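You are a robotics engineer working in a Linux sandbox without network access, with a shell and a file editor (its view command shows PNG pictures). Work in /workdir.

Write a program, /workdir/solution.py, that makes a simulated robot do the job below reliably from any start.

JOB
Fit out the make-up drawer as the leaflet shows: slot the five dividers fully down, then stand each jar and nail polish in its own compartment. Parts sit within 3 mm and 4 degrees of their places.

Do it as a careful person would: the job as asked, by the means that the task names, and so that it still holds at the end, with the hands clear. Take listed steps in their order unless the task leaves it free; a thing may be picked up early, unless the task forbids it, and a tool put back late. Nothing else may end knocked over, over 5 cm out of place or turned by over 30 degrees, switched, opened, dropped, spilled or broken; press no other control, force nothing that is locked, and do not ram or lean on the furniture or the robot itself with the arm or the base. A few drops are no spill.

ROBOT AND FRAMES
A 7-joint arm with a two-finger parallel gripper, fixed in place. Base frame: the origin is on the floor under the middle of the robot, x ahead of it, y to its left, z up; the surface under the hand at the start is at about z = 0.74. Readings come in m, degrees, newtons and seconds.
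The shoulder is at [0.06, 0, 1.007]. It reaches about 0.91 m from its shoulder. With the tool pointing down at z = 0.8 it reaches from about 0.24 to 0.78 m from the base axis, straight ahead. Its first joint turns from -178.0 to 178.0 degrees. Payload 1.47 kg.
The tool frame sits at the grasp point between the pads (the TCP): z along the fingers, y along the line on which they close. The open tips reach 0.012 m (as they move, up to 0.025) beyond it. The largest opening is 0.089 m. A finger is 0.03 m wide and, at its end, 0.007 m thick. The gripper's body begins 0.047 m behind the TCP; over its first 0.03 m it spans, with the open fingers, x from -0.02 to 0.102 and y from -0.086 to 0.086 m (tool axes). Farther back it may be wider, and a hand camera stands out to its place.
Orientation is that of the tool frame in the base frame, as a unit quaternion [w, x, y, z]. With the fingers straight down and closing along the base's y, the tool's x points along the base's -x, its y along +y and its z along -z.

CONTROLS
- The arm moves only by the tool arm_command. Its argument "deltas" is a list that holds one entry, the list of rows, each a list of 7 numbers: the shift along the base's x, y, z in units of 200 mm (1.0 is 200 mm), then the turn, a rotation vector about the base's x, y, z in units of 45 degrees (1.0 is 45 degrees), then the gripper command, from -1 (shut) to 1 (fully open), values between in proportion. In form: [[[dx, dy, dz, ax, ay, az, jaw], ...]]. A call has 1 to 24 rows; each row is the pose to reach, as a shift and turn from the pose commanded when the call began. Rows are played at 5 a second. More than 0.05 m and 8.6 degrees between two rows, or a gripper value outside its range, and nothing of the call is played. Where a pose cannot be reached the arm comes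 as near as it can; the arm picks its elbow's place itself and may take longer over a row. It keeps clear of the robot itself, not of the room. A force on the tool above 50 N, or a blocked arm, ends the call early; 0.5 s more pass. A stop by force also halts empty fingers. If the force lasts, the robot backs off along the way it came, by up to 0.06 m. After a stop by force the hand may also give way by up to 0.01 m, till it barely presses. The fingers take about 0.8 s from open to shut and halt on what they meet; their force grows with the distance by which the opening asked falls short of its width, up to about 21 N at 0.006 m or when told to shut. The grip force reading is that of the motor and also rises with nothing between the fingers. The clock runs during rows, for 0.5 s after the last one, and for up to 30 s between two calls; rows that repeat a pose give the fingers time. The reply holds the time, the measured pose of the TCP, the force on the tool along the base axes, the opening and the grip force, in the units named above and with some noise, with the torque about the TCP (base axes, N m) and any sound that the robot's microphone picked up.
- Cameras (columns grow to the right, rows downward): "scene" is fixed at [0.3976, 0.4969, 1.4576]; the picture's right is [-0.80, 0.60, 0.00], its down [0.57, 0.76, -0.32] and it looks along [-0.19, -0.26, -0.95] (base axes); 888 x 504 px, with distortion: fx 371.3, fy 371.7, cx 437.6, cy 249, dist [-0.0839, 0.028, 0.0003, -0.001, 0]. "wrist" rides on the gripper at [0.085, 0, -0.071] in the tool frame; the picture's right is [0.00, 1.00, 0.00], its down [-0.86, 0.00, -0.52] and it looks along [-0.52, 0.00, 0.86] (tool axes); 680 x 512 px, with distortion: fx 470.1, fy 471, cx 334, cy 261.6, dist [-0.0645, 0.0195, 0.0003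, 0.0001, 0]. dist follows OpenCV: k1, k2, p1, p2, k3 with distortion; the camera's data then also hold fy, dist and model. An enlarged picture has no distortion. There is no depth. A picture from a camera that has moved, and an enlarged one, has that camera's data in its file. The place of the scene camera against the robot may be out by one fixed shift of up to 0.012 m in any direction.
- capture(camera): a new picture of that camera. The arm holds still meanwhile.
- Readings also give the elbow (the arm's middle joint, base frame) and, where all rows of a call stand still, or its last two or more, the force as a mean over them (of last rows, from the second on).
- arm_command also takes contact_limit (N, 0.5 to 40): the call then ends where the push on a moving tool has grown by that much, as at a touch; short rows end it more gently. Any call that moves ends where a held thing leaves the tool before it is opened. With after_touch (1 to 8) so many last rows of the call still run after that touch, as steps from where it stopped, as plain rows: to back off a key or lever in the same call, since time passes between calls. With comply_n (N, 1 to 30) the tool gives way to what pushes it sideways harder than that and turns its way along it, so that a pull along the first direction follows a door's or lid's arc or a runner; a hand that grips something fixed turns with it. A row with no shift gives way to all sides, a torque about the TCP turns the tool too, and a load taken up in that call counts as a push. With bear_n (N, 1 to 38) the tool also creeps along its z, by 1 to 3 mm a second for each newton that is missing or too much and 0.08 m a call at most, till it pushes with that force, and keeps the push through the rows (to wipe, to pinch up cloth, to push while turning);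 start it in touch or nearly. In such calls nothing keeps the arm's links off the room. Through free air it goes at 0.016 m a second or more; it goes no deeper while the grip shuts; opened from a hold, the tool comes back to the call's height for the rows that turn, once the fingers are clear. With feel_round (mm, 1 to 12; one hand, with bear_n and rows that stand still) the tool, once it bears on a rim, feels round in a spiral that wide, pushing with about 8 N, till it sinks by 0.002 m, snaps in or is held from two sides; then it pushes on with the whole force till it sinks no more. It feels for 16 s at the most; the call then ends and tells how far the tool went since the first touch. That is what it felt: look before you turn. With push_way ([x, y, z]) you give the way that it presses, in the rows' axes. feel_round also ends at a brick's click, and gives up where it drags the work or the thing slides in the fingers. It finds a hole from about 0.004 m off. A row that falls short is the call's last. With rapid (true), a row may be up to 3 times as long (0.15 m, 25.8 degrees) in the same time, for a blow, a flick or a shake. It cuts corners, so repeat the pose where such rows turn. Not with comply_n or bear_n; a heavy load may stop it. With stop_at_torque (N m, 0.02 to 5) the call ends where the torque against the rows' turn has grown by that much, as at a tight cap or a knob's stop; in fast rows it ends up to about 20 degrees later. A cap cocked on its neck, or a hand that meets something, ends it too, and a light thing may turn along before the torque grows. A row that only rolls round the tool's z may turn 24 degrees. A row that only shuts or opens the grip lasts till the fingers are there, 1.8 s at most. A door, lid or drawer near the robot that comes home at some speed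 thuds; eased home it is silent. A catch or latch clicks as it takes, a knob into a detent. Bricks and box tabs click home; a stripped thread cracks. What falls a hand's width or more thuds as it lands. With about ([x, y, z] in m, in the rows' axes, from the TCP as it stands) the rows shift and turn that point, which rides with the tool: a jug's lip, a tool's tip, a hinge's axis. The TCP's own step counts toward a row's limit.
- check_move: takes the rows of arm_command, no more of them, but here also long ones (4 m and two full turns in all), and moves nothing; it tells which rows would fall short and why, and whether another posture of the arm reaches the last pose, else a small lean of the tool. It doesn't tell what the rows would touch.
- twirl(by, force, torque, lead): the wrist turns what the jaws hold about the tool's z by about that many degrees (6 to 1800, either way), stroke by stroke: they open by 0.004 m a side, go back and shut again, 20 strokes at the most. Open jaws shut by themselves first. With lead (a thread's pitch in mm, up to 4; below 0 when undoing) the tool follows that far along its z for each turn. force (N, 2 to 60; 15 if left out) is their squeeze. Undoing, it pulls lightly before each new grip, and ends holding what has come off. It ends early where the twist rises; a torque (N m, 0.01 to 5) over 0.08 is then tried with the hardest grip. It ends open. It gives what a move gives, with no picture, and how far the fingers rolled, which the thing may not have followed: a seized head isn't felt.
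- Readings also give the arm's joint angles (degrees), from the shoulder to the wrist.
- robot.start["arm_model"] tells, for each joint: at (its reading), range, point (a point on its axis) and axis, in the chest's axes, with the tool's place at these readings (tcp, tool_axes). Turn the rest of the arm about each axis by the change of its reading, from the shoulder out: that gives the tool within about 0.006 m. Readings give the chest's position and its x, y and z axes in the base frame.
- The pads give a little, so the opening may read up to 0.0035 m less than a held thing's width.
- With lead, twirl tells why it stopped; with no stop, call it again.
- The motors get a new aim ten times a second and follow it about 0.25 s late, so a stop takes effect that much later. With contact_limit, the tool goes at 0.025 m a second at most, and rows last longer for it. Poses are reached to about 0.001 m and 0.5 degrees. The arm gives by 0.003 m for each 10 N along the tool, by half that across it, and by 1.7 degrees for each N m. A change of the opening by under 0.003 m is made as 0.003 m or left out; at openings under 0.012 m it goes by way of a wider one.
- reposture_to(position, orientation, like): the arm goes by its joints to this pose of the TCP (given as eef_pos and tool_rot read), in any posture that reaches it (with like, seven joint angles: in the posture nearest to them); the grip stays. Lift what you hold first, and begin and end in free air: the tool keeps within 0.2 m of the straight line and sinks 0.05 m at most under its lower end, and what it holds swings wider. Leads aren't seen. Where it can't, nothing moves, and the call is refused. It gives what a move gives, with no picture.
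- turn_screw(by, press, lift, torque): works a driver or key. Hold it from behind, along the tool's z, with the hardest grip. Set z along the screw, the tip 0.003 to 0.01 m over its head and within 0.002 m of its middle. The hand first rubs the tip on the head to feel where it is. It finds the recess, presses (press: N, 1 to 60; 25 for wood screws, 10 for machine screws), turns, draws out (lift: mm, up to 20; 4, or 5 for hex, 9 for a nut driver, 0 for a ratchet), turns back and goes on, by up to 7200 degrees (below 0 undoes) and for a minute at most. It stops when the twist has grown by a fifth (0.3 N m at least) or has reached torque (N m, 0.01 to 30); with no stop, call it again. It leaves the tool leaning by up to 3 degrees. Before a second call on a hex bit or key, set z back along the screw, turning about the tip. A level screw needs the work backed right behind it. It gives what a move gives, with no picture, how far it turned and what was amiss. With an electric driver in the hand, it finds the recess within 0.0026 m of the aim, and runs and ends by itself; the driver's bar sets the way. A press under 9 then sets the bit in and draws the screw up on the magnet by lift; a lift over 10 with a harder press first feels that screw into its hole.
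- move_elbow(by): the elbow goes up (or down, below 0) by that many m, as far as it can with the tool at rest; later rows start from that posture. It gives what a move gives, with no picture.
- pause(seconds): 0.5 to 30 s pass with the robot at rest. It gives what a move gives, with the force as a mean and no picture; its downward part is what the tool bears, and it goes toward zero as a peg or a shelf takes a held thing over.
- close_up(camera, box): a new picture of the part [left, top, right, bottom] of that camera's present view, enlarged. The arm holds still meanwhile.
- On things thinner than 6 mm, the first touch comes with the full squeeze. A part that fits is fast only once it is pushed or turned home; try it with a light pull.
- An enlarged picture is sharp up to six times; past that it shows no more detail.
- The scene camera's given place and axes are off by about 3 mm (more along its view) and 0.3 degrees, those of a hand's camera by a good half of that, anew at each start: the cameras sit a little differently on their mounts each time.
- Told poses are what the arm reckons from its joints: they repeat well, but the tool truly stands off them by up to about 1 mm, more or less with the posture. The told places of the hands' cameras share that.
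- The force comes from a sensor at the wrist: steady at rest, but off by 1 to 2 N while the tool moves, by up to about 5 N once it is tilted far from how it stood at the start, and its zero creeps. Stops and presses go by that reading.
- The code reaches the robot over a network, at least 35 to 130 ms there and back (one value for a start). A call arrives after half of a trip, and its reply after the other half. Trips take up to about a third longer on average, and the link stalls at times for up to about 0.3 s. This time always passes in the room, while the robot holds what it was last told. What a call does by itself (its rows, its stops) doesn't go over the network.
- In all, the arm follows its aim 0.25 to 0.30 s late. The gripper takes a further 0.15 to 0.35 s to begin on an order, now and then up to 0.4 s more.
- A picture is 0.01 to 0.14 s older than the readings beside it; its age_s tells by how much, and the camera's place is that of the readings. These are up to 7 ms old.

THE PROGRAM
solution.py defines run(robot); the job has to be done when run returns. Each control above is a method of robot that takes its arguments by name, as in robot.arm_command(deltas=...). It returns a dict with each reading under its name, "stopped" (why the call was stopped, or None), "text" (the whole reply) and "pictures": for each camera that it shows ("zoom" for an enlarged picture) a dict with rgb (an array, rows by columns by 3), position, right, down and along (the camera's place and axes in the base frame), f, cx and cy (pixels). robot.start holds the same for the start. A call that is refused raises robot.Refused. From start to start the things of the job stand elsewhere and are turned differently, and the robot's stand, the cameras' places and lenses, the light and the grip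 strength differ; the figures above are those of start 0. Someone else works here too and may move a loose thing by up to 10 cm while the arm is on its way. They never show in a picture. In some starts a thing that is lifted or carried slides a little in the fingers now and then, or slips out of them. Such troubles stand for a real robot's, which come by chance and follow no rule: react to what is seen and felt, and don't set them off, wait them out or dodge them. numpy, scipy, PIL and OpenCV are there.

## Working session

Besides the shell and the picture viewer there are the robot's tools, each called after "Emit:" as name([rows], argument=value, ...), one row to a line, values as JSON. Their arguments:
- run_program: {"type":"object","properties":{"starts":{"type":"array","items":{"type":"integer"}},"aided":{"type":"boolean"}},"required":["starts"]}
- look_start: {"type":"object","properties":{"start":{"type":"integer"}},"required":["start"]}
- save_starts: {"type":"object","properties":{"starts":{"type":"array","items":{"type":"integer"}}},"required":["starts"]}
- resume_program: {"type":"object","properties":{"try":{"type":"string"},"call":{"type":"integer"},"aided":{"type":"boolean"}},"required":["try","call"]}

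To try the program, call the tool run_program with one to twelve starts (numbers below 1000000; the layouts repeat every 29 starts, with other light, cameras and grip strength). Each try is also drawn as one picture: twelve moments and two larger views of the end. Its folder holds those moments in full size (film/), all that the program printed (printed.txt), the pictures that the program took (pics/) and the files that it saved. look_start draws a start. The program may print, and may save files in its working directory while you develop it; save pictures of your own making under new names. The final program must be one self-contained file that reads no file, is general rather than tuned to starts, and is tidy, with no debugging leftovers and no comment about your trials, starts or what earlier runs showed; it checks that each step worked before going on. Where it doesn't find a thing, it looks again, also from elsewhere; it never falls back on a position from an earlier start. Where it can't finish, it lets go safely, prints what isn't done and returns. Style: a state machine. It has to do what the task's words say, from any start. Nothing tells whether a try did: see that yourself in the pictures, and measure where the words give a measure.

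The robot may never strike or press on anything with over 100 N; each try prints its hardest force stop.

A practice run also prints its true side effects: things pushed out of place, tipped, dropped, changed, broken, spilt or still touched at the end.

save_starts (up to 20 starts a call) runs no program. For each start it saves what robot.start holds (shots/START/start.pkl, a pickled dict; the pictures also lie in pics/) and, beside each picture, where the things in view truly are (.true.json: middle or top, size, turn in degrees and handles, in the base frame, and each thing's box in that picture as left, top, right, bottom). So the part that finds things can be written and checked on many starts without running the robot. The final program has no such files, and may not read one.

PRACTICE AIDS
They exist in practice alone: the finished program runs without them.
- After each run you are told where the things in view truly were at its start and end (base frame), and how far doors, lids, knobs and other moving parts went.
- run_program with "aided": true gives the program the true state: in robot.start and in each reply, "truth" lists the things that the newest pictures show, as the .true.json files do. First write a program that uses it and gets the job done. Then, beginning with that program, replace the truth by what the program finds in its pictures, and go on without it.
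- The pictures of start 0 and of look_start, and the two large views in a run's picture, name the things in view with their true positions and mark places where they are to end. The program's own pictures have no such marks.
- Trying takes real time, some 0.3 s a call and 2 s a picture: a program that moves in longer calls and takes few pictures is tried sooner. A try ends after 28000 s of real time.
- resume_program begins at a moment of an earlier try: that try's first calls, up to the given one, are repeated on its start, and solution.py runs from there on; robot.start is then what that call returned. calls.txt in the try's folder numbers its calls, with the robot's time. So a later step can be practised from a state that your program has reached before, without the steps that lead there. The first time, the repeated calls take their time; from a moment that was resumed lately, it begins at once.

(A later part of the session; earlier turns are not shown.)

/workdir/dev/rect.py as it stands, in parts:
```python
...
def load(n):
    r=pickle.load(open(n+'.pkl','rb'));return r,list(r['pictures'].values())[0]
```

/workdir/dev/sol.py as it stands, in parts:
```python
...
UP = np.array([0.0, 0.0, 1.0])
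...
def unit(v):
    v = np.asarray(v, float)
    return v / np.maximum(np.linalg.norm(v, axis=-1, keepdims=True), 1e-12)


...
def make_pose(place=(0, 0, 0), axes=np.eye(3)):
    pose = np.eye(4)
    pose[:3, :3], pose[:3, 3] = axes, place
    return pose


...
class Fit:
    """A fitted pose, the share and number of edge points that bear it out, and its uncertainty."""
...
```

Emit:
run_program(starts=[0,3,5,7,8,9,12,16,18,20,23,28], aided=true)

```text
start 0: the program ran to its end; ended at 181 s after 115 calls; force stops 0; side effects: md short0 is still touched; picture: runs/012_start0/film.png
truly, at the start (base frame, m): make-up drawer middle [0.214, 0.509, 0.788], turned -47.0 degrees; long divider middle [-0.016, 0.74, 0.769], turned 43.0 degrees; long divider middle [0.008, 0.715, 0.769], turned 43.0 degrees; short divider middle [0.031, 0.69, 0.769], turned 43.0 degrees; short divider middle [0.054, 0.665, 0.769], turned 43.0 degrees; short divider middle [0.077, 0.64, 0.769], turned 43.0 degrees; pink jar middle [0.479, 0.303, 0.777], turned 40.0 degrees; blue jar middle [0.154, 0.311, 0.777], turned -79.0 degrees; yellow jar middle [0.296, 0.149, 0.777], turned 49.0 degrees; red nail polish middle [0.391, 0.39, 0.779], turned 173.0 degrees; purple nail polish middle [0.566, 0.465, 0.758], turned -48.0 degrees; teal nail polish middle [0.341, 0.311, 0.779], turned 175.0 degrees; green work board middle [0.207, 0.502, 0.751], turned -47.0 degrees
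truly, at the end (base frame, m): make-up drawer middle [0.214, 0.509, 0.788], turned -47.0 degrees; long divider middle [0.2, 0.496, 0.775], turned 133.0 degrees; long divider middle [0.246, 0.54, 0.775], turned 133.0 degrees; short divider middle [0.177, 0.565, 0.865], turned 43.0 degrees; short divider middle [0.054, 0.665, 0.769], turned 43.0 degrees; short divider middle [0.077, 0.64, 0.769], turned 43.0 degrees; pink jar middle [0.479, 0.303, 0.777], turned 40.0 degrees; blue jar middle [0.154, 0.311, 0.777], turned -79.0 degrees; yellow jar middle [0.296, 0.149, 0.777], turned 49.0 degrees; red nail polish middle [0.391, 0.39, 0.779], turned 173.0 degrees; purple nail polish middle [0.566, 0.465, 0.758], turned -48.0 degrees; teal nail polish middle [0.341, 0.311, 0.779], turned 175.0 degrees; green work board middle [0.207, 0.502, 0.751], turned -47.0 degrees; drawer leaflet middle [0.433, 0.746, 0.873], turned -37.0 degrees; purple t-shirt middle [-0.126, 0.874, 0.773], its own corners (two of the hem, then the upper outer ends) [[-0.07, 0.85, 0.741], [-0.139, 0.852, 0.741], [-0.193, 0.956, 0.744], [-0.12, 0.92, 0.741]], the middle of its top edge [-0.114, 0.904, 0.802], 18% lying open

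start 3: the program ran to its end; ended at 335 s after 219 calls; force stops 0; side effects: md short2 is still touched; picture: runs/012_start3/film.png
truly, at the start (base frame, m): make-up drawer middle [0.29, 0.431, 0.788], turned -45.0 degrees; long divider middle [0.053, 0.654, 0.769], turned 45.0 degrees; long divider middle [0.077, 0.63, 0.769], turned 45.0 degrees; short divider middle [0.101, 0.606, 0.769], turned 45.0 degrees; short divider middle [0.125, 0.582, 0.769], turned 45.0 degrees; short divider middle [0.149, 0.558, 0.769], turned 45.0 degrees; pink jar middle [0.512, 0.173, 0.777], turned -64.0 degrees; blue jar middle [0.421, 0.09, 0.777], turned 103.0 degrees; yellow jar middle [0.653, 0.281, 0.774], turned 113.0 degrees; red nail polish middle [0.467, 0.279, 0.779], turned 9.0 degrees; purple nail polish middle [0.548, 0.479, 0.757], turned -47.0 degrees; teal nail polish middle [0.339, 0.199, 0.779], turned -118.0 degrees; green work board middle [0.283, 0.424, 0.751], turned -45.0 degrees; drawer leaflet middle [0.534, 0.682, 0.873], turned -47.0 degrees
truly, at the end (base frame, m): make-up drawer middle [0.29, 0.431, 0.788], turned -45.0 degrees; long divider middle [0.276, 0.418, 0.775], turned 135.0 degrees; long divider middle [0.322, 0.463, 0.775], turned 135.0 degrees; short divider middle [0.253, 0.487, 0.775], turned 45.0 degrees; short divider middle [0.299, 0.441, 0.775], turned 45.0 degrees; short divider middle [0.345, 0.394, 0.809], turned 45.0 degrees; pink jar middle [0.512, 0.173, 0.777], turned -64.0 degrees; blue jar middle [0.421, 0.09, 0.777], turned 103.0 degrees; yellow jar middle [0.653, 0.281, 0.774], turned 113.0 degrees; red nail polish middle [0.467, 0.279, 0.779], turned 9.0 degrees; purple nail polish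 middle [0.548, 0.479, 0.757], turned -47.0 degrees; teal nail polish middle [0.339, 0.199, 0.779], turned -118.0 degrees; green work board middle [0.283, 0.424, 0.751], turned -45.0 degrees; drawer leaflet middle [0.534, 0.682, 0.873], turned -47.0 degrees

start 5: the program ran to its end; ended at 343 s after 218 calls; force stops 0; side effects: md short2 is still touched; picture: runs/012_start5/film.png
truly, at the start (base frame, m): make-up drawer middle [0.305, 0.439, 0.788], turned -44.0 degrees; long divider middle [0.064, 0.657, 0.769], turned 46.0 degrees; long divider middle [0.088, 0.634, 0.769], turned 46.0 degrees; short divider middle [0.113, 0.61, 0.769], turned 46.0 degrees; short divider middle [0.137, 0.587, 0.769], turned 46.0 degrees; short divider middle [0.162, 0.563, 0.769], turned 46.0 degrees; pink jar middle [0.628, 0.275, 0.777], turned -155.0 degrees; blue jar middle [0.397, 0.063, 0.773], turned 38.0 degrees; yellow jar middle [0.474, 0.21, 0.777], turned 135.0 degrees; red nail polish middle [0.45, 0.51, 0.779], turned -45.0 degrees; purple nail polish middle [0.49, 0.286, 0.779], turned 134.0 degrees; teal nail polish middle [0.444, 0.315, 0.779], turned 58.0 degrees; green work board middle [0.298, 0.432, 0.751], turned -44.0 degrees; drawer leaflet middle [0.546, 0.653, 0.873], turned -45.0 degrees; folded teal t-shirt middle [0.666, 0.054, 0.771], turned -44.0 degrees
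truly, at the end (base frame, m): make-up drawer middle [0.305, 0.439, 0.788], turned -44.0 degrees; long divider middle [0.291, 0.426, 0.775], turned 136.0 degrees; long divider middle [0.336, 0.472, 0.775], turned 136.0 degrees; short divider middle [0.267, 0.494, 0.775], turned 46.0 degrees; short divider middle [0.313, 0.449, 0.775], turned 46.0 degrees; short divider middle [0.362, 0.406, 0.836], turned 46.0 degrees; blue jar middle [0.397, 0.063, 0.773], turned 38.0 degrees; yellow jar middle [0.474, 0.21, 0.777], turned 135.0 degrees; red nail polish middle [0.45, 0.51, 0.779], turned -45.0 degrees; purple nail polish middle [0.49, 0.286, 0.779], turned 135.0 degrees; teal nail polish middle [0.444, 0.315, 0.779], turned 58.0 degrees; green work board middle [0.298, 0.432, 0.751], turned -44.0 degrees; drawer leaflet middle [0.546, 0.653, 0.873], turned -45.0 degrees

start 7: the program ran to its end; ended at 405 s after 270 calls; force stops 0; side effects: none; picture: runs/012_start7/film.png
truly, at the start (base frame, m): make-up drawer middle [0.498, 0.262, 0.788], turned -89.0 degrees; long divider middle [0.485, 0.587, 0.769], turned 1.0 degrees; long divider middle [0.486, 0.553, 0.769], turned 1.0 degrees; short divider middle [0.486, 0.519, 0.769], turned 1.0 degrees; short divider middle [0.486, 0.485, 0.769], turned 1.0 degrees; short divider middle [0.487, 0.451, 0.769], turned 1.0 degrees; pink jar middle [0.622, -0.03, 0.777], turned 158.0 degrees; blue jar middle [0.55, -0.036, 0.777], turned 84.0 degrees; yellow jar middle [0.397, -0.033, 0.777], turned 165.0 degrees; red nail polish middle [0.512, 0.03, 0.779], turned 125.0 degrees; purple nail polish middle [0.603, 0.065, 0.779], turned 136.0 degrees; teal nail polish middle [0.442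, 0.068, 0.779], turned -8.0 degrees
truly, at the end (base frame, m): make-up drawer middle [0.498, 0.262, 0.788], turned -89.0 degrees; long divider middle [0.479, 0.261, 0.775], turned 91.0 degrees; long divider middle [0.543, 0.262, 0.775], turned 91.0 degrees; short divider middle [0.51, 0.327, 0.775], turned 1.0 degrees; short divider middle [0.511, 0.262, 0.775], turned 1.0 degrees; short divider middle [0.512, 0.197, 0.775], turned 1.0 degrees; pink jar middle [0.622, -0.03, 0.777], turned 158.0 degrees; blue jar middle [0.55, -0.036, 0.777], turned 84.0 degrees; yellow jar middle [0.397, -0.033, 0.777], turned 165.0 degrees; red nail polish middle [0.512, 0.03, 0.779], turned 125.0 degrees; purple nail polish middle [0.603, 0.065, 0.779], turned 136.0 degrees; teal nail polish middle [0.442, 0.068, 0.779], turned -8.0 degrees; green work board middle [0.488, 0.262, 0.751], turned -89.0 degrees; drawer leaflet middle [0.819, 0.313, 0.873], turned -92.0 degrees; folded teal t-shirt middle [0.51, -0.283, 0.771], turned -89.0 degrees; folded teal t-shirt middle [0.518, -0.278, 0.75], turned -91.0 degrees

start 8: the program ran to its end; ended at 72 s after 45 calls; force stops 0; side effects: md long0 is still touched; picture: runs/012_start8/film.png
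truly, at the start (base frame, m): make-up drawer middle [0.51, 0.3, 0.788], turned -90.0 degrees; long divider middle [0.5, 0.625, 0.769], turned 0.0 degrees; long divider middle [0.5, 0.591, 0.769], turned 0.0 degrees; short divider middle [0.5, 0.557, 0.769], turned 0.0 degrees; short divider middle [0.5, 0.523, 0.769], turned 0.0 degrees; short divider middle [0.5, 0.489, 0.769], turned 0.0 degrees; pink jar middle [0.675, -0.004, 0.777], turned 124.0 degrees; blue jar middle [0.346, 0.285, 0.777], turned -177.0 degrees; yellow jar middle [0.575, -0.065, 0.773], turned -16.0 degrees; red nail polish middle [0.568, 0.05, 0.779], turned -14.0 degrees; purple nail polish middle [0.67, 0.148, 0.779], turned -98.0 degrees; teal nail polish middle [0.483, 0.108, 0.779], turned -37.0 degrees; green work board middle [0.5, 0.3, 0.751], turned -90.0 degrees
truly, at the end (base frame, m): make-up drawer middle [0.51, 0.3, 0.788], turned -90.0 degrees; long divider middle [0.491, 0.3, 0.819], turned 90.0 degrees; long divider middle [0.5, 0.591, 0.769], turned 0.0 degrees; short divider middle [0.5, 0.557, 0.769], turned 0.0 degrees; short divider middle [0.5, 0.523, 0.769], turned 0.0 degrees; short divider middle [0.5, 0.489, 0.769], turned 0.0 degrees; pink jar middle [0.675, -0.004, 0.777], turned 124.0 degrees; blue jar middle [0.346, 0.285, 0.777], turned -177.0 degrees; yellow jar middle [0.575, -0.065, 0.773], turned -16.0 degrees; red nail polish middle [0.568, 0.05, 0.779], turned -14.0 degrees; purple nail polish middle [0.67, 0.148, 0.779], turned -98.0 degrees; teal nail polish middle [0.483, 0.108, 0.779], turned -37.0 degrees; green work board middle [0.5, 0.3, 0.751], turned -90.0 degrees; drawer leaflet middle [0.828, 0.357, 0.873], turned -90.0 degrees

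start 9: the program ran to its end; ended at 206 s after 136 calls; force stops 0; side effects: none; picture: runs/012_start9/film.png
truly, at the start (base frame, m): make-up drawer middle [0.29, 0.502, 0.788], turned -45.0 degrees; long divider middle [0.053, 0.725, 0.769], turned 45.0 degrees; long divider middle [0.077, 0.701, 0.769], turned 45.0 degrees; short divider middle [0.101, 0.677, 0.769], turned 45.0 degrees; short divider middle [0.125, 0.653, 0.769], turned 45.0 degrees; short divider middle [0.149, 0.629, 0.769], turned 45.0 degrees; pink jar middle [0.675, 0.318, 0.764], turned -130.0 degrees; blue jar middle [0.376, 0.126, 0.774], turned 141.0 degrees; yellow jar middle [0.474, 0.199, 0.777], turned -37.0 degrees; red nail polish middle [0.421, 0.317, 0.779], turned 73.0 degrees; purple nail polish middle [0.561, 0.41, 0.779], turned 130.0 degrees; teal nail polish middle [0.461, 0.362, 0.779], turned 29.0 degrees; green work board middle [0.283, 0.495, 0.751], turned -45.0 degrees
truly, at the end (base frame, m): make-up drawer middle [0.29, 0.502, 0.788], turned -45.0 degrees; long divider middle [0.276, 0.488, 0.775], turned 135.0 degrees; long divider middle [0.321, 0.534, 0.775], turned 135.0 degrees; short divider middle [0.101, 0.677, 0.769], turned 45.0 degrees; short divider middle [0.125, 0.653, 0.769], turned 45.0 degrees; short divider middle [0.149, 0.629, 0.769], turned 45.0 degrees; pink jar middle [0.675, 0.318, 0.764], turned -130.0 degrees; blue jar middle [0.376, 0.126, 0.774], turned 141.0 degrees; yellow jar middle [0.474, 0.199, 0.777], turned -37.0 degrees; red nail polish middle [0.421, 0.317, 0.779], turned 73.0 degrees; purple nail polish middle [0.561, 0.41, 0.779], turned 130.0 degrees; teal nail polish middle [0.461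, 0.362, 0.779], turned 29.0 degrees; green work board middle [0.283, 0.495, 0.751], turned -45.0 degrees; drawer leaflet middle [0.49, 0.737, 0.873], turned -39.0 degrees; folded teal t-shirt middle [0.666, 0.125, 0.771], turned -44.0 degrees; folded teal t-shirt middle [0.669, 0.134, 0.75], turned -46.0 degrees

start 12: the program ran to its end; ended at 224 s after 145 calls; force stops 0; side effects: md short0 is still touched; picture: runs/012_start12/film.png
truly, at the start (base frame, m): make-up drawer middle [0.354, 0.377, 0.788], turned -46.0 degrees; long divider middle [0.12, 0.603, 0.769], turned 44.0 degrees; long divider middle [0.144, 0.579, 0.769], turned 44.0 degrees; short divider middle [0.168, 0.554, 0.769], turned 44.0 degrees; short divider middle [0.191, 0.53, 0.769], turned 44.0 degrees; short divider middle [0.215, 0.506, 0.769], turned 44.0 degrees; pink jar middle [0.408, 0.026, 0.773], turned -152.0 degrees; blue jar middle [0.657, 0.112, 0.764], turned 40.0 degrees; yellow jar middle [0.722, 0.176, 0.764], turned 48.0 degrees; red nail polish middle [0.634, 0.317, 0.779], turned 4.0 degrees; purple nail polish middle [0.467, 0.173, 0.779], turned -162.0 degrees; teal nail polish middle [0.529, 0.211, 0.779], turned 54.0 degrees; green work board middle [0.347, 0.37, 0.751], turned -46.0 degrees
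truly, at the end (base frame, m): make-up drawer middle [0.354, 0.377, 0.788], turned -46.0 degrees; long divider middle [0.34, 0.363, 0.775], turned 134.0 degrees; long divider middle [0.386, 0.408, 0.775], turned 134.0 degrees; short divider middle [0.318, 0.432, 0.783], turned 44.0 degrees; short divider middle [0.191, 0.53, 0.769], turned 44.0 degrees; short divider middle [0.215, 0.506, 0.769], turned 44.0 degrees; blue jar middle [0.657, 0.112, 0.764], turned 40.0 degrees; yellow jar middle [0.722, 0.176, 0.764], turned 48.0 degrees; red nail polish middle [0.634, 0.317, 0.779], turned 4.0 degrees; purple nail polish middle [0.467, 0.173, 0.779], turned -162.0 degrees; green work board middle [0.347, 0.37, 0.751], turned -46.0 degrees; drawer leaflet middle [0.556, 0.635, 0.873], turned -38.0 degrees; purple t-shirt middle [0.015, 0.733, 0.773], its own corners (two of the hem, then the upper outer ends) [[0.071, 0.708, 0.741], [0.002, 0.71, 0.741], [-0.052, 0.815, 0.744], [0.021, 0.778, 0.741]], the middle of its top edge [0.028, 0.763, 0.802], 18% lying open

start 16: the program ran to its end; ended at 181 s after 109 calls; force stops 0; side effects: md short0 is still touched; picture: runs/012_start16/film.png
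truly, at the start (base frame, m): make-up drawer middle [0.352, 0.37, 0.788], turned -46.0 degrees; long divider middle [0.12, 0.598, 0.769], turned 44.0 degrees; long divider middle [0.144, 0.573, 0.769], turned 44.0 degrees; short divider middle [0.167, 0.549, 0.769], turned 44.0 degrees; short divider middle [0.191, 0.524, 0.769], turned 44.0 degrees; short divider middle [0.214, 0.5, 0.769], turned 44.0 degrees; pink jar middle [0.468, 0.043, 0.777], turned 167.0 degrees; blue jar middle [0.353, 0.119, 0.777], turned 158.0 degrees; yellow jar middle [0.279, 0.207, 0.777], turned -117.0 degrees; red nail polish middle [0.642, 0.289, 0.779], turned -70.0 degrees; purple nail polish middle [0.417, 0.173, 0.779], turned 136.0 degrees; teal nail polish middle [0.51, 0.192, 0.779], turned -51.0 degrees; green work board middle [0.345, 0.363, 0.751], turned -46.0 degrees; drawer leaflet middle [0.562, 0.588, 0.873], turned -44.0 degrees
truly, at the end (base frame, m): make-up drawer middle [0.352, 0.37, 0.788], turned -46.0 degrees; long divider middle [0.339, 0.357, 0.775], turned 134.0 degrees; long divider middle [0.385, 0.401, 0.775], turned 134.0 degrees; short divider middle [0.316, 0.426, 0.865], turned 44.0 degrees; short divider middle [0.191, 0.524, 0.769], turned 44.0 degrees; short divider middle [0.214, 0.5, 0.769], turned 44.0 degrees; pink jar middle [0.468, 0.043, 0.777], turned 167.0 degrees; blue jar middle [0.353, 0.119, 0.777], turned 158.0 degrees; yellow jar middle [0.279, 0.207, 0.777], turned -117.0 degrees; purple nail polish middle [0.417, 0.173, 0.779], turned 136.0 degrees; teal nail polish middle [0.51, 0.192, 0.779], turned -51.0 degrees; green work board middle [0.345, 0.363, 0.751], turned -46.0 degrees; drawer leaflet middle [0.562, 0.588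, 0.873], turned -44.0 degrees; purple t-shirt middle [0.015, 0.733, 0.773], its own corners (two of the hem, then the upper outer ends) [[0.071, 0.708, 0.741], [0.002, 0.71, 0.741], [-0.052, 0.815, 0.744], [0.021, 0.778, 0.741]], the middle of its top edge [0.028, 0.763, 0.802], 18% lying open

start 18: the program ran to its end; ended at 183 s after 112 calls; force stops 0; side effects: md short0 is still touched; picture: runs/012_start18/film.png
truly, at the start (base frame, m): make-up drawer middle [0.331, 0.457, 0.788], turned -45.0 degrees; long divider middle [0.093, 0.678, 0.769], turned 45.0 degrees; long divider middle [0.117, 0.654, 0.769], turned 45.0 degrees; short divider middle [0.141, 0.631, 0.769], turned 45.0 degrees; short divider middle [0.165, 0.607, 0.769], turned 45.0 degrees; short divider middle [0.19, 0.583, 0.769], turned 45.0 degrees; pink jar middle [0.63, 0.28, 0.777], turned -161.0 degrees; blue jar middle [0.5, 0.142, 0.777], turned 29.0 degrees; yellow jar middle [0.506, 0.256, 0.777], turned -127.0 degrees; red nail polish middle [0.545, 0.349, 0.779], turned 175.0 degrees; purple nail polish middle [0.629, 0.462, 0.757], turned 128.0 degrees; teal nail polish middle [0.389, 0.231, 0.779], turned 93.0 degrees; green work board middle [0.324, 0.45, 0.751], turned -45.0 degrees
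truly, at the end (base frame, m): make-up drawer middle [0.331, 0.457, 0.788], turned -45.0 degrees; long divider middle [0.318, 0.443, 0.775], turned 136.0 degrees; long divider middle [0.362, 0.489, 0.775], turned 135.0 degrees; short divider middle [0.294, 0.512, 0.865], turned 45.0 degrees; short divider middle [0.165, 0.607, 0.769], turned 45.0 degrees; short divider middle [0.19, 0.583, 0.769], turned 45.0 degrees; blue jar middle [0.5, 0.142, 0.777], turned 29.0 degrees; yellow jar middle [0.506, 0.256, 0.777], turned -127.0 degrees; teal nail polish middle [0.389, 0.231, 0.779], turned 93.0 degrees; green work board middle [0.324, 0.45, 0.751], turned -45.0 degrees; drawer leaflet middle [0.561, 0.699, 0.873], turned -46.0 degrees

start 20: the program ran to its end; ended at 171 s after 110 calls; force stops 0; side effects: md short0 is still touched; picture: runs/012_start20/film.png
truly, at the start (base frame, m): make-up drawer middle [0.283, 0.429, 0.788], turned -46.0 degrees; long divider middle [0.05, 0.656, 0.769], turned 44.0 degrees; long divider middle [0.073, 0.631, 0.769], turned 44.0 degrees; short divider middle [0.097, 0.607, 0.769], turned 44.0 degrees; short divider middle [0.121, 0.583, 0.769], turned 44.0 degrees; short divider middle [0.144, 0.558, 0.769], turned 44.0 degrees; pink jar middle [0.624, 0.34, 0.774], turned 2.0 degrees; blue jar middle [0.4, 0.108, 0.777], turned -149.0 degrees; yellow jar middle [0.491, 0.124, 0.774], turned 104.0 degrees; red nail polish middle [0.466, 0.275, 0.779], turned 60.0 degrees; purple nail polish middle [0.38, 0.231, 0.779], turned 97.0 degrees; teal nail polish middle [0.501, 0.51, 0.757], turned -44.0 degrees; green work board middle [0.276, 0.422, 0.751], turned -46.0 degrees; drawer leaflet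 middle [0.533, 0.653, 0.873], turned -40.0 degrees
truly, at the end (base frame, m): make-up drawer middle [0.283, 0.429, 0.788], turned -46.0 degrees; long divider middle [0.269, 0.416, 0.775], turned 134.0 degrees; long divider middle [0.315, 0.46, 0.775], turned 134.0 degrees; short divider middle [0.247, 0.485, 0.864], turned 44.0 degrees; short divider middle [0.121, 0.583, 0.769], turned 44.0 degrees; short divider middle [0.144, 0.558, 0.769], turned 44.0 degrees; blue jar middle [0.4, 0.108, 0.777], turned -149.0 degrees; yellow jar middle [0.491, 0.124, 0.774], turned 104.0 degrees; green work board middle [0.276, 0.422, 0.751], turned -46.0 degrees; drawer leaflet middle [0.533, 0.653, 0.873], turned -40.0 degrees

start 23: the program ran to its end; ended at 204 s after 129 calls; force stops 0; side effects: md short0 is still touched; picture: runs/012_start23/film.png
truly, at the start (base frame, m): make-up drawer middle [0.184, 0.538, 0.788], turned -46.0 degrees; long divider middle [-0.049, 0.765, 0.769], turned 44.0 degrees; long divider middle [-0.025, 0.741, 0.769], turned 44.0 degrees; short divider middle [-0.001, 0.716, 0.769], turned 44.0 degrees; short divider middle [0.022, 0.692, 0.769], turned 44.0 degrees; short divider middle [0.046, 0.667, 0.769], turned 44.0 degrees; pink jar middle [0.459, 0.43, 0.777], turned -89.0 degrees; blue jar middle [0.289, 0.221, 0.777], turned 70.0 degrees; yellow jar middle [0.39, 0.26, 0.777], turned -98.0 degrees; red nail polish middle [0.468, 0.561, 0.757], turned -42.0 degrees; purple nail polish middle [0.323, 0.412, 0.779], turned 149.0 degrees; teal nail polish middle [0.304, 0.319, 0.779], turned 109.0 degrees; folded teal t-shirt middle [0.56, 0.16, 0.771], turned -44.0 degrees; folded teal t-shirt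 middle [0.563, 0.17, 0.75], turned -46.0 degrees
truly, at the end (base frame, m): make-up drawer middle [0.184, 0.538, 0.788], turned -46.0 degrees; long divider middle [0.17, 0.525, 0.775], turned 134.0 degrees; long divider middle [0.217, 0.569, 0.775], turned 134.0 degrees; short divider middle [0.149, 0.593, 0.865], turned 44.0 degrees; short divider middle [0.022, 0.692, 0.769], turned 44.0 degrees; short divider middle [0.046, 0.667, 0.769], turned 44.0 degrees; pink jar middle [0.459, 0.43, 0.777], turned -89.0 degrees; yellow jar middle [0.39, 0.26, 0.777], turned -98.0 degrees; red nail polish middle [0.468, 0.561, 0.757], turned -42.0 degrees; purple nail polish middle [0.323, 0.412, 0.779], turned 149.0 degrees; teal nail polish middle [0.304, 0.319, 0.779], turned 109.0 degrees; green work board middle [0.177, 0.531, 0.751], turned -46.0 degrees; drawer leaflet middle [0.371, 0.811, 0.873], turned -50.0 degrees

start 28: the program ran to its end; ended at 405 s after 261 calls; force stops 0; side effects: none; picture: runs/012_start28/film.png
truly, at the start (base frame, m): make-up drawer middle [0.238, 0.486, 0.788], turned -46.0 degrees; long divider middle [0.005, 0.713, 0.769], turned 44.0 degrees; long divider middle [0.028, 0.689, 0.769], turned 44.0 degrees; short divider middle [0.052, 0.664, 0.769], turned 44.0 degrees; short divider middle [0.075, 0.64, 0.769], turned 44.0 degrees; short divider middle [0.099, 0.615, 0.769], turned 44.0 degrees; pink jar middle [0.327, 0.13, 0.777], turned -60.0 degrees; blue jar middle [0.176, 0.289, 0.777], turned -144.0 degrees; yellow jar middle [0.525, 0.203, 0.764], turned -143.0 degrees; red nail polish middle [0.43, 0.395, 0.779], turned -70.0 degrees; purple nail polish middle [0.466, 0.487,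 0.779], turned -180.0 degrees; teal nail polish middle [0.319, 0.266, 0.779], turned -46.0 degrees; green work board middle [0.23, 0.479, 0.751], turned -46.0 degrees
truly, at the end (base frame, m): make-up drawer middle [0.238, 0.486, 0.788], turned -46.0 degrees; long divider middle [0.223, 0.473, 0.775], turned 134.0 degrees; long divider middle [0.27, 0.517, 0.775], turned 134.0 degrees; short divider middle [0.201, 0.542, 0.775], turned 44.0 degrees; short divider middle [0.246, 0.495, 0.775], turned 44.0 degrees; short divider middle [0.291, 0.448, 0.775], turned 44.0 degrees; pink jar middle [0.328, 0.13, 0.777], turned -60.0 degrees; blue jar middle [0.176, 0.289, 0.777], turned -144.0 degrees; yellow jar middle [0.525, 0.203, 0.764], turned -143.0 degrees; red nail polish middle [0.43, 0.395, 0.779], turned -70.0 degrees; purple nail polish middle [0.466, 0.487, 0.779], turned -180.0 degrees; teal nail polish middle [0.319, 0.266, 0.779], turned -46.0 degrees; green work board middle [0.23, 0.479, 0.751], turned -46.0 degrees; drawer leaflet middle [0.454, 0.725, 0.873], turned -46.0 degrees; chest leaflet middle [0.841, 0.402, 0.873], turned -45.0 degrees; folded teal t-shirt middle [0.631, 0.09, 0.771], turned -44.0 degrees
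```

```bash
cd /workdir; for s in 0 3 5 8 9 12 16 18 20 23; do echo "--- $s"; grep -E "TROUBLE|LOST|STOP|TEXT|REFUSED|Error" runs/012_start$s/log.txt | cut -c1-170; done; echo; grep -B4 TROUBLE runs/012_start0/log.txt | cut -c1-200;  grep -B26 TROUBLE runs/012_start8/log.txt | cut -c1-200
```

```text
--- 0
[115] TROUBLE slot_divider the drawer is not seen
--- 3
[219] TROUBLE slot_divider the divider does not go in
--- 5
[218] TROUBLE slot_divider the divider does not go in
--- 8
[45] TROUBLE slot_divider the arm fell short
--- 9
[96] LOST
--- 12
[145] TROUBLE slot_divider the divider does not go in
--- 16
[109] TROUBLE slot_divider the drawer is not seen
--- 18
[112] TROUBLE slot_divider the drawer is not seen
--- 20
[110] TROUBLE slot_divider the drawer is not seen
--- 23
[129] TROUBLE slot_divider the drawer is not seen

[109] gripped R([ 30.  690.3 793.4] F[1.2, -2.1, 0.7] T[-0.04, -0.08, -0.09] w4.1 ff19.5 )
[111] == carry_divider short divider
[114] == slot_divider short divider
[115] drawer Fit([222.5 518.2 748.6] yaw -46.42 tilt 0.09 sup 0.47 n 134 sig [0.07 0.1  0.13 0.07 0.06 0.04])
[115] TROUBLE slot_divider the drawer is not seen
[6] drawer Fit([523.9 300.3 747.8] yaw -89.88 tilt 0.15 sup 0.75 n 328 sig [0.04 0.03 0.06 0.07 0.03 0.02])
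[9] drawer Fit([522.8 300.6 747.3] yaw -89.97 tilt 0.05 sup 0.73 n 317 sig [0.05 0.05 0.06 0.04 0.07 0.02])
[9] mounting [ 1.08 -0.11 -1.55 -0.08 -0.07  0.16]
[9] drawer Fit([523.1 299.8 748.8] yaw -90.14 tilt 0.02 sup 0.73 n 317 sig [0.05 0.05 0.06 0.04 0.06 0.02])
[9] == read_leaflet 
[12] leaflet P([740.1 356.2 740. ] yaw -90.34 tilt 0.0) 0.4879 None
[12] == survey 
[16] board Fit([501.2 299.7 748.2] yaw -89.99 tilt 0.04 sup 0.81 n 453 sig [0.06 0.11 0.14 0.08 0.03 0.01])
[16] == next_part 
[16] == find_divider long divider
[19] divider Fit([500.4 624.8 769.5] yaw -0.11 tilt 0.01 sup 0.91 n 75 sig [0.18 0.1  0.3  0.19 0.1  0.06])
[19] == pick_divider long divider
[19] lean 24
[27] hover Fit([500.4 624.5 769.3] yaw -0.12 tilt 0.02 sup 0.92 n 48 sig [0.2  0.07 0.49 0.18 0.1  0.06])
[29] gripped R([495.7 625.5 791.3] F[0.1, -0.2, 0.4] T[-0.02, -0.01, 0.01] w4.0 ff23.3 )
[31] == carry_divider long divider
[34] == slot_divider long divider
[35] drawer Fit([523.2 299.8 749. ] yaw -90.17 tilt 0.17 sup 0.82 n 215 sig [0.05 0.03 0.07 0.07 0.04 0.02])
[35] in hand Fit([491.2 300.6 857.3] yaw 89.92 tilt 4.33 sup 1.00 n 22 sig [0.2  0.17 2.98 0.25 2.85 0.14]) [-0.01 -0.46 -7.25  0.17  4.33  0.19]
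[38] h 65 [-1.6  0.1  1. ] [ 0.05 -0.18  0.05] [-0.7  0. ] SNAG
[39] h 65 [-0.6  0.7  0.6] [ 0.03 -0.1   0.08] [-0.   0.1] 
[40] h 62.5 [-1.2  0.2  0.9] [ 0.03 -0.16  0.05] [-0.7  0. ] SNAG
[41] h 62.5 [ 1.5  0.1 -0.2] [0.04 0.   0.04] [0.3 0. ] 
[42] h 60.5 [-0.5  0.2  1. ] [ 0.   -0.15  0.04] [-1.2  0. ] SNAG
[43] h 60.5 [ 1.3  0.3 -0.1] [ 0.03 -0.02  0.04] [0.2 0. ] 
[44] h 58.5 [0.7 1.5 2.6] [ 0.01 -0.11  0.05] [0.1 0.3] 
[45] TROUBLE slot_divider the arm fell short
```

```bash
cd /workdir; grep -B22 TROUBLE runs/012_start3/log.txt | cut -c1-120;  grep -B16 TROUBLE runs/012_start5/log.txt | cut -c1-120; grep -B16 TROUBLE runs/012_start12/log.txt | cut -c1-120; grep -h "leaflet P" runs/012_*/log.txt | cut -c1-100
```

```text
[197] h 70.5 [-0.1  0.1  0.2] [-0.01  0.    0.01] [-0.  0.] 
[198] h 68.5 [-0.  -0.3  0.2] [0.07 0.01 0.  ] [-0. -0.] 
[199] h 64 [-0.1 -0.2  0.1] [ 0.07 -0.    0.01] [-0. -0.] 
[200] h 61.5 [ 0.2 -0.4  0. ] [0.07 0.05 0.01] [ 0. -0.] 
[201] h 59 [-1.3 -0.1  1.5] [ 0.01 -0.08 -0.02] [-0.2 -0. ] 
[202] h 53 [-4.3 -0.2  4.3] [-0.01 -0.45 -0.02] [-0.7 -0. ] SNAG
[203] h 53 [-3.2 -0.3  3.8] [ 0.02 -0.37 -0.01] [-0.7 -0. ] SNAG
[204] h 53 [-1.3  0.1  2.8] [ 0.02 -0.23  0.04] [-0.7  0. ] SNAG
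[205] h 53 [ 2.6 -0.1  0.8] [0.02 0.13 0.  ] [ 0.6 -0. ] 
[206] h 46 [ 1.1 -0.1  0.2] [0.02 0.1  0.01] [ 0.2 -0. ] 
[207] h 43.5 [ 1.1 -1.6  1.1] [0.09 0.23 0.08] [ 0.3 -0.6] SNAG
[208] h 43.5 [ 0.9 -0.6  0.4] [0.03 0.2  0.08] [ 0.1 -0. ] 
[209] h 41.5 [-0.6 -0.8  3.2] [0.05 0.14 0.07] [-0.3 -0.6] SNAG
[210] h 41.5 [ 0.8 -0.   2.9] [0.07 0.22 0.07] [ 0.7 -0. ] SNAG
[211] h 41.5 [-2.   0.9  2.9] [0.02 0.06 0.04] [-0.5  0.1] 
[212] h 39 [-1.5 -0.1  4.3] [0.08 0.12 0.03] [-0.7 -0. ] SNAG
[213] h 39 [0.3 1.1 3.2] [0.02 0.21 0.03] [0.  0.7] SNAG
[214] h 39 [ 0.6 -0.7  3.5] [0.08 0.24 0.03] [ 0.2 -0.7] SNAG
[215] h 39 [2.  1.5 2.1] [0.   0.26 0.01] [0.6 0.4] SNAG
[216] h 39 [ 0.8 -0.1  2.7] [0.07 0.21 0.01] [ 0.7 -0. ] SNAG
[217] h 39 [-1.  -1.3  3.6] [0.09 0.12 0.02] [-0.4 -0.6] SNAG
[218] h 39 [ 1.  -0.3  0.6] [0.08 0.21 0.01] [ 0.1 -0. ] 
[219] TROUBLE slot_divider the divider does not go in
[202] h 70.5 [ 0.1 -0.  -0.1] [ 0.    0.02 -0.01] [ 0. -0.] 
[203] h 68.5 [ 0.   0.1 -0.1] [-0.03  0.    0.  ] [0. 0.] 
[204] h 64 [-0.2 -0.1 -0.1] [ 0.02 -0.04  0.  ] [-0. -0.] 
[205] h 61.5 [-0.2  0.5  1. ] [-0.02 -0.14  0.03] [-1.2  0. ] SNAG
[206] h 61.5 [-0.2  0.1  0.5] [ 0.   -0.06  0.  ] [-0.  0.] 
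[207] h 59 [-0.9  0.2  3.5] [-0.04 -0.32 -0.01] [-0.7  0. ] SNAG
[208] h 59 [ 1.1 -0.1  2.9] [-0.02 -0.24 -0.02] [ 0.7 -0. ] SNAG
[209] h 59 [-1.2 -0.2  3.9] [ 0.02 -0.35 -0.02] [-0.7 -0. ] SNAG
[210] h 59 [ 0.8 -0.2  2.9] [-0.01 -0.27 -0.03] [ 0.7 -0. ] SNAG
[211] h 59 [-1.3 -0.3  3.9] [ 0.03 -0.36 -0.02] [-0.7 -0. ] SNAG
[212] h 59 [ 0.9 -0.2  2.8] [ 0.   -0.23 -0.03] [ 0.7 -0. ] SNAG
[213] h 59 [-0.2 -0.2  3.3] [ 0.   -0.28 -0.03] [-1.2  0. ] SNAG
[214] h 59 [0.6 0.1 3.4] [-0.01 -0.29  0.01] [-1.2  0. ] SNAG
[215] h 59 [ 1.1 -0.2  2.8] [ 0.   -0.24 -0.02] [ 0.7 -0. ] SNAG
[216] h 59 [ 0.8 -0.3  2.9] [ 0.04 -0.25 -0.02] [ 0.7 -0. ] SNAG
[217] h 59 [-0.8  0.2  3.3] [ 0.02 -0.31  0.02] [-0.7  0. ] SNAG
[218] TROUBLE slot_divider the divider does not go in
[129] h 46 [ 0.4 -0.6  1.7] [0.12 0.1  0.01] [ 0. -0.] 
[130] h 43.5 [1.3 0.5 2.2] [ 0.07  0.32 -0.07] [0.7 0. ] SNAG
[131] h 43.5 [1.7 0.7 2.1] [ 0.08  0.33 -0.09] [0.7 0.1] SNAG
[132] h 43.5 [-2.3  0.7 -1. ] [ 0.1   0.02 -0.1 ] [-0.5  0.1] 
[133] h 41.5 [-3.5  0.6  0.7] [ 0.03 -0.06 -0.1 ] [-0.9  0. ] 
[134] h 39 [-2.8  0.1  3.8] [ 0.03 -0.01 -0.07] [-0.7  0. ] 
[135] h 31 [0.6 0.7 2.5] [0.06 0.19 0.18] [0.2 0.7] SNAG
[136] h 31 [ 2.  -1.4  1.4] [0.1  0.17 0.07] [ 0.6 -0.4] SNAG
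[137] h 31 [ 1.3 -0.5  0. ] [0.09 0.14 0.02] [ 0.2 -0. ] 
[138] h 22 [ 0.4 -0.3  0.2] [0.13 0.14 0.04] [ 0. -0.] 
[139] h 19.5 [-0.9 -0.5  2.9] [0.1  0.05 0.03] [-0.1 -0. ] 
[140] h 17 [-0.1 -0.4  2.5] [0.09 0.16 0.02] [-0. -0.] SNAG
[141] h 17 [ 0.2 -0.5  2.7] [0.13 0.13 0.02] [ 0. -0.] SNAG
[142] h 17 [ 0.7 -0.1  2. ] [0.08 0.17 0.02] [ 0.7 -0. ] SNAG
[143] h 17 [-1.4  1.3  2.1] [0.07 0.05 0.03] [-0.3  0.2] 
[144] h 12 [-0.1  0.1  1.7] [0.08 0.11 0.04] [-0.  0.] 
[145] TROUBLE slot_divider the divider does not go in
[10] leaflet P([379.6 675.1 740. ] yaw -36.54 tilt 0.0) 0.4674 None
[11] leaflet P([501.4 565.9 740. ] yaw -38.42 tilt 0.0) 0.5205 {'pink': (-0.0975, 0.0635), 'yellow':
[11] leaflet P([500.9 523.2 740. ] yaw -43.52 tilt 0.0) 0.5115 None
[11] leaflet P([494.9 633.  740. ] yaw -45.61 tilt 0.0) 0.4788 None
[11] leaflet P([476.4 582.9 740. ] yaw -39.33 tilt 0.0) 0.4894 None
[11] leaflet P([301.8 753.6 740. ] yaw -49.85 tilt 0.0) 0.4782 None
[10] leaflet P([390.7 662.5 740. ] yaw -45.45 tilt 0.0) 0.5218 None
[10] leaflet P([465.4 619.3 740. ] yaw -46.56 tilt 0.0) 0.527 None
[11] leaflet P([483.4 589.7 740. ] yaw -45.08 tilt 0.0) 0.4889 None
[10] leaflet P([724.9 314.5 740. ] yaw -91.84 tilt 0.0) 0.4974 {'pink': (-0.0975, 0.0635), 'yellow':
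[12] leaflet P([740.1 356.2 740. ] yaw -90.34 tilt 0.0) 0.4879 None
[11] leaflet P([434.6 667.4 740. ] yaw -39.41 tilt 0.0) 0.481 None
```

```bash
cd /workdir; cat > dev/a1.py <<'E'
import sys,pickle,glob,re; sys.path.insert(0,'dev')
from sol import *
for d in sorted(glob.glob('runs/%s_start*'%sys.argv[1]),key=lambda x:int(x.split('start')[1])):
    s,c=pickle.load(open(d+'/calls.pkl','rb'))
    out=[];last=None
    log=open(d+'/log.txt').read()
    for m in re.finditer(r'\[(\d+)\] (in hand|hover) Fit.*',log):
        i=int(m.group(1))-1
        k=i
        while 'eef_pos' not in c[k][2]: k-=1
        r=c[k][2]; w,x,y,z=r['tool_rot']; T=make_pose(r['eef_pos'],Rotation.from_quat([x,y,z,w]).as_matrix())
        ts=[t for t in c[i][2]['truth'] if 'divider' in t['name']]
        if not ts: continue
        t=min(ts,key=lambda t:np.linalg.norm(np.array(t['centre'])[:2]-T[:2,3])+abs(t['centre'][2]-T[2,3])*.3)
        ex=unit(T[:3,0]*(1,1,0)); dd=(np.array(t['centre'])-T[:3,3])*1e3
        lean=np.degrees(np.arccos(-T[2,2]))
        out.append('%s%s(%.1f,%.1f,%.1f t%s)'%(m.group(2)[0],t['name'][0],dd@ex,dd@np.cross(UP,ex),dd[2]+(35 if m.group(2)=='hover' else 0),t['tilt'])+('L%d'%lean if lean>2 and m.group(2)=='hover' else ''))
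    print(d[9:],' '.join(out))
E
python3 dev/a1.py 012; python3 - <<'E'
import pickle
s,c=pickle.load(open('/workdir/runs/012_start8/calls.pkl','rb'))
print(c[44][2]['text']); print(c[43][2]['eef_pos'],c[43][2]['tool_rot'], s['arm_model']['range'])
E
grep -E "gripped|LOST|divider Fit|STOP|hover" runs/012_start9/log.txt | cut -c1-150
```

```text
start0 hl(4.6,-0.2,-24.8 t0)L11 il(3.8,-0.1,-24.7 t0) hl(2.1,-1.4,-24.7 t0)L3 il(1.1,0.3,-24.0 t0) hs(0.6,-0.7,-25.0 t0)
start3 hl(-0.9,-1.5,-25.4 t0) il(-1.1,-0.3,-25.1 t0) hl(-0.2,-1.8,-24.7 t0) il(-0.6,-0.3,-25.1 t0) hs(-1.0,-1.5,-24.7 t0) is(-0.8,-0.5,-24.3 t0) hs(-1.1,-0.3,-25.6 t0) is(-0.7,-0.6,-25.1 t0) hs(-0.2,-1.8,-23.9 t0) is(-0.6,-0.6,-24.5 t0)
start5 hl(-0.2,0.1,-24.7 t0) il(-0.1,-0.1,-24.0 t0) hl(1.1,0.1,-25.0 t0) il(1.5,-0.1,-24.9 t0) hs(1.0,-0.9,-25.3 t0) is(1.3,0.4,-25.0 t0) hs(0.7,-0.6,-24.1 t0) is(0.9,0.1,-24.7 t0) hs(0.7,0.1,-25.3 t0) is(1.7,0.2,-24.9 t0) is(1.1,-0.1,-24.9 t0) is(0.8,-0.1,-25.5 t0)
start7 hl(0.0,1.0,-23.6 t0)L7 il(1.8,1.0,-28.9 t0) hl(-0.9,0.7,-24.6 t0) il(-0.7,0.5,-25.1 t0) hs(-0.8,0.8,-25.0 t0) is(-1.0,-0.2,-24.3 t0) hs(-0.7,0.5,-24.0 t0) is(-0.5,-0.2,-29.2 t0) hs(-0.6,1.9,-24.8 t0) is(-0.7,0.4,-24.6 t0)
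start8 hl(4.7,-0.2,-22.3 t0)L24 il(4.0,0.7,-37.0 t1)
start9 hl(2.0,-0.3,-24.4 t0)L3 il(2.5,0.3,-24.8 t0) hl(1.1,-0.4,-24.5 t0) il(1.3,0.4,-23.9 t0)
start12 hl(-0.6,0.8,-24.6 t0) il(0.9,-0.1,-24.7 t0) hl(-1.0,0.8,-24.5 t0) il(-1.4,-0.3,-25.0 t0) hs(0.5,0.6,-25.4 t0) is(0.7,-0.3,-24.2 t0)
start16 hl(1.8,-0.0,-24.7 t0) il(1.1,-0.2,-24.5 t0) hl(0.8,-0.1,-24.3 t0) il(0.4,0.1,-24.1 t0) hs(1.5,0.7,-24.5 t0)
start18 hl(1.7,1.3,-24.8 t0) il(2.7,0.1,-26.8 t0) hl(1.8,0.6,-24.9 t0) il(2.6,-0.8,-24.6 t0) hs(1.3,2.0,-24.9 t0)
start20 hl(2.1,-0.5,-24.6 t0) il(1.6,0.2,-24.6 t0) hl(0.5,-0.2,-24.5 t0) il(1.2,0.2,-25.1 t0) hs(1.1,-0.7,-24.3 t0)
start23 hl(5.4,-0.4,-22.5 t0)L23 il(3.5,-0.5,-23.3 t0) hl(4.5,-0.7,-24.1 t0)L11 il(1.4,-0.9,-29.1 t0) hs(2.6,-1.0,-24.9 t0)L4
start28 hl(1.8,-0.5,-24.6 t0)L4 il(1.5,-0.0,-24.5 t0) hl(0.9,0.5,-24.4 t0) il(-0.2,-0.1,-24.2 t0) hs(0.8,-0.1,-25.5 t0) is(0.1,0.3,-25.5 t0) hs(0.5,0.1,-24.6 t0) is(1.4,-0.1,-25.1 t0) hs(0.1,-0.1,-24.8 t0) is(0.5,-0.5,-24.8 t0)
clock: 72.0
eef_pos: [0.4916, 0.2939, 0.8567]
tool_rot: [-0.146, 0.691, 0.692, 0.15]
force: [-2.4, -1.4, 10.1]
mean force: [-2.7, -1.58, 10.4]
torque: [0.21, 0.17, -0.08]
gripper_width: 0.0043
finger_force: 22.5
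joint angles: [12.8, 13.0, 16.4, 125.4, 32.0, 34.2, -87.1]
elbow: [0.1689, 0.0399, 1.281]
joints allow a turn about the tool's z of: [270.0, -90.0]
chest position: [-0.0001, 0.0, 1.0068]
chest axes: [[1.0, 0.0, 0.0002], [0.0, 1.0, 0.0001], [-0.0002, -0.0001, 1.0]]
[0.4908, 0.2939, 0.8576] [-0.146, 0.691, 0.693, 0.148] [[-175.0, 175.0], [-116.0, 118.0], [-175.0, 175.0], [-3.0, 181.0], [-175.0, 175.0], [-95.0, 178.0], [-175.0, 175.0]]
[17] divider Fit([ 51.9 724.3 768.9] yaw 45.20 tilt 0.01 sup 0.95 n 78 sig [0.31 0.09 0.48 0.19 0.1  0.06])
[24] hover Fit([ 52.3 723.9 769.4] yaw 45.08 tilt 0.01 sup 0.79 n 41 sig [0.2  0.07 0.49 0.18 0.1  0.05])
[26] gripped R([ 51.3 723.5 793.8] F[0.3, 0.1, 0.0] T[-0.02, 0.02, 0.01] w3.9 ff25.7 )
[58] divider Fit([ 76.2 700.7 769.5] yaw 45.11 tilt 0.00 sup 0.76 n 62 sig [0.19 0.1  0.31 0.19 0.1  0.06])
[64] hover Fit([ 76.9 700.  769. ] yaw 44.98 tilt 0.03 sup 1.00 n 29 sig [0.19 0.08 0.49 0.19 0.1  0.05])
[66] gripped R([ 76.3 700.7 793. ] F[0.4, 0.0, 0.2] T[0.02, 0.03, 0.01] w3.9 ff25.8 )
[96] divider Fit([101.8 676.3 769.4] yaw 45.03 tilt 0.00 sup 0.54 n 26 sig [0.23 0.13 0.41 0.2  0.1  0.11])
[96] LOST
```

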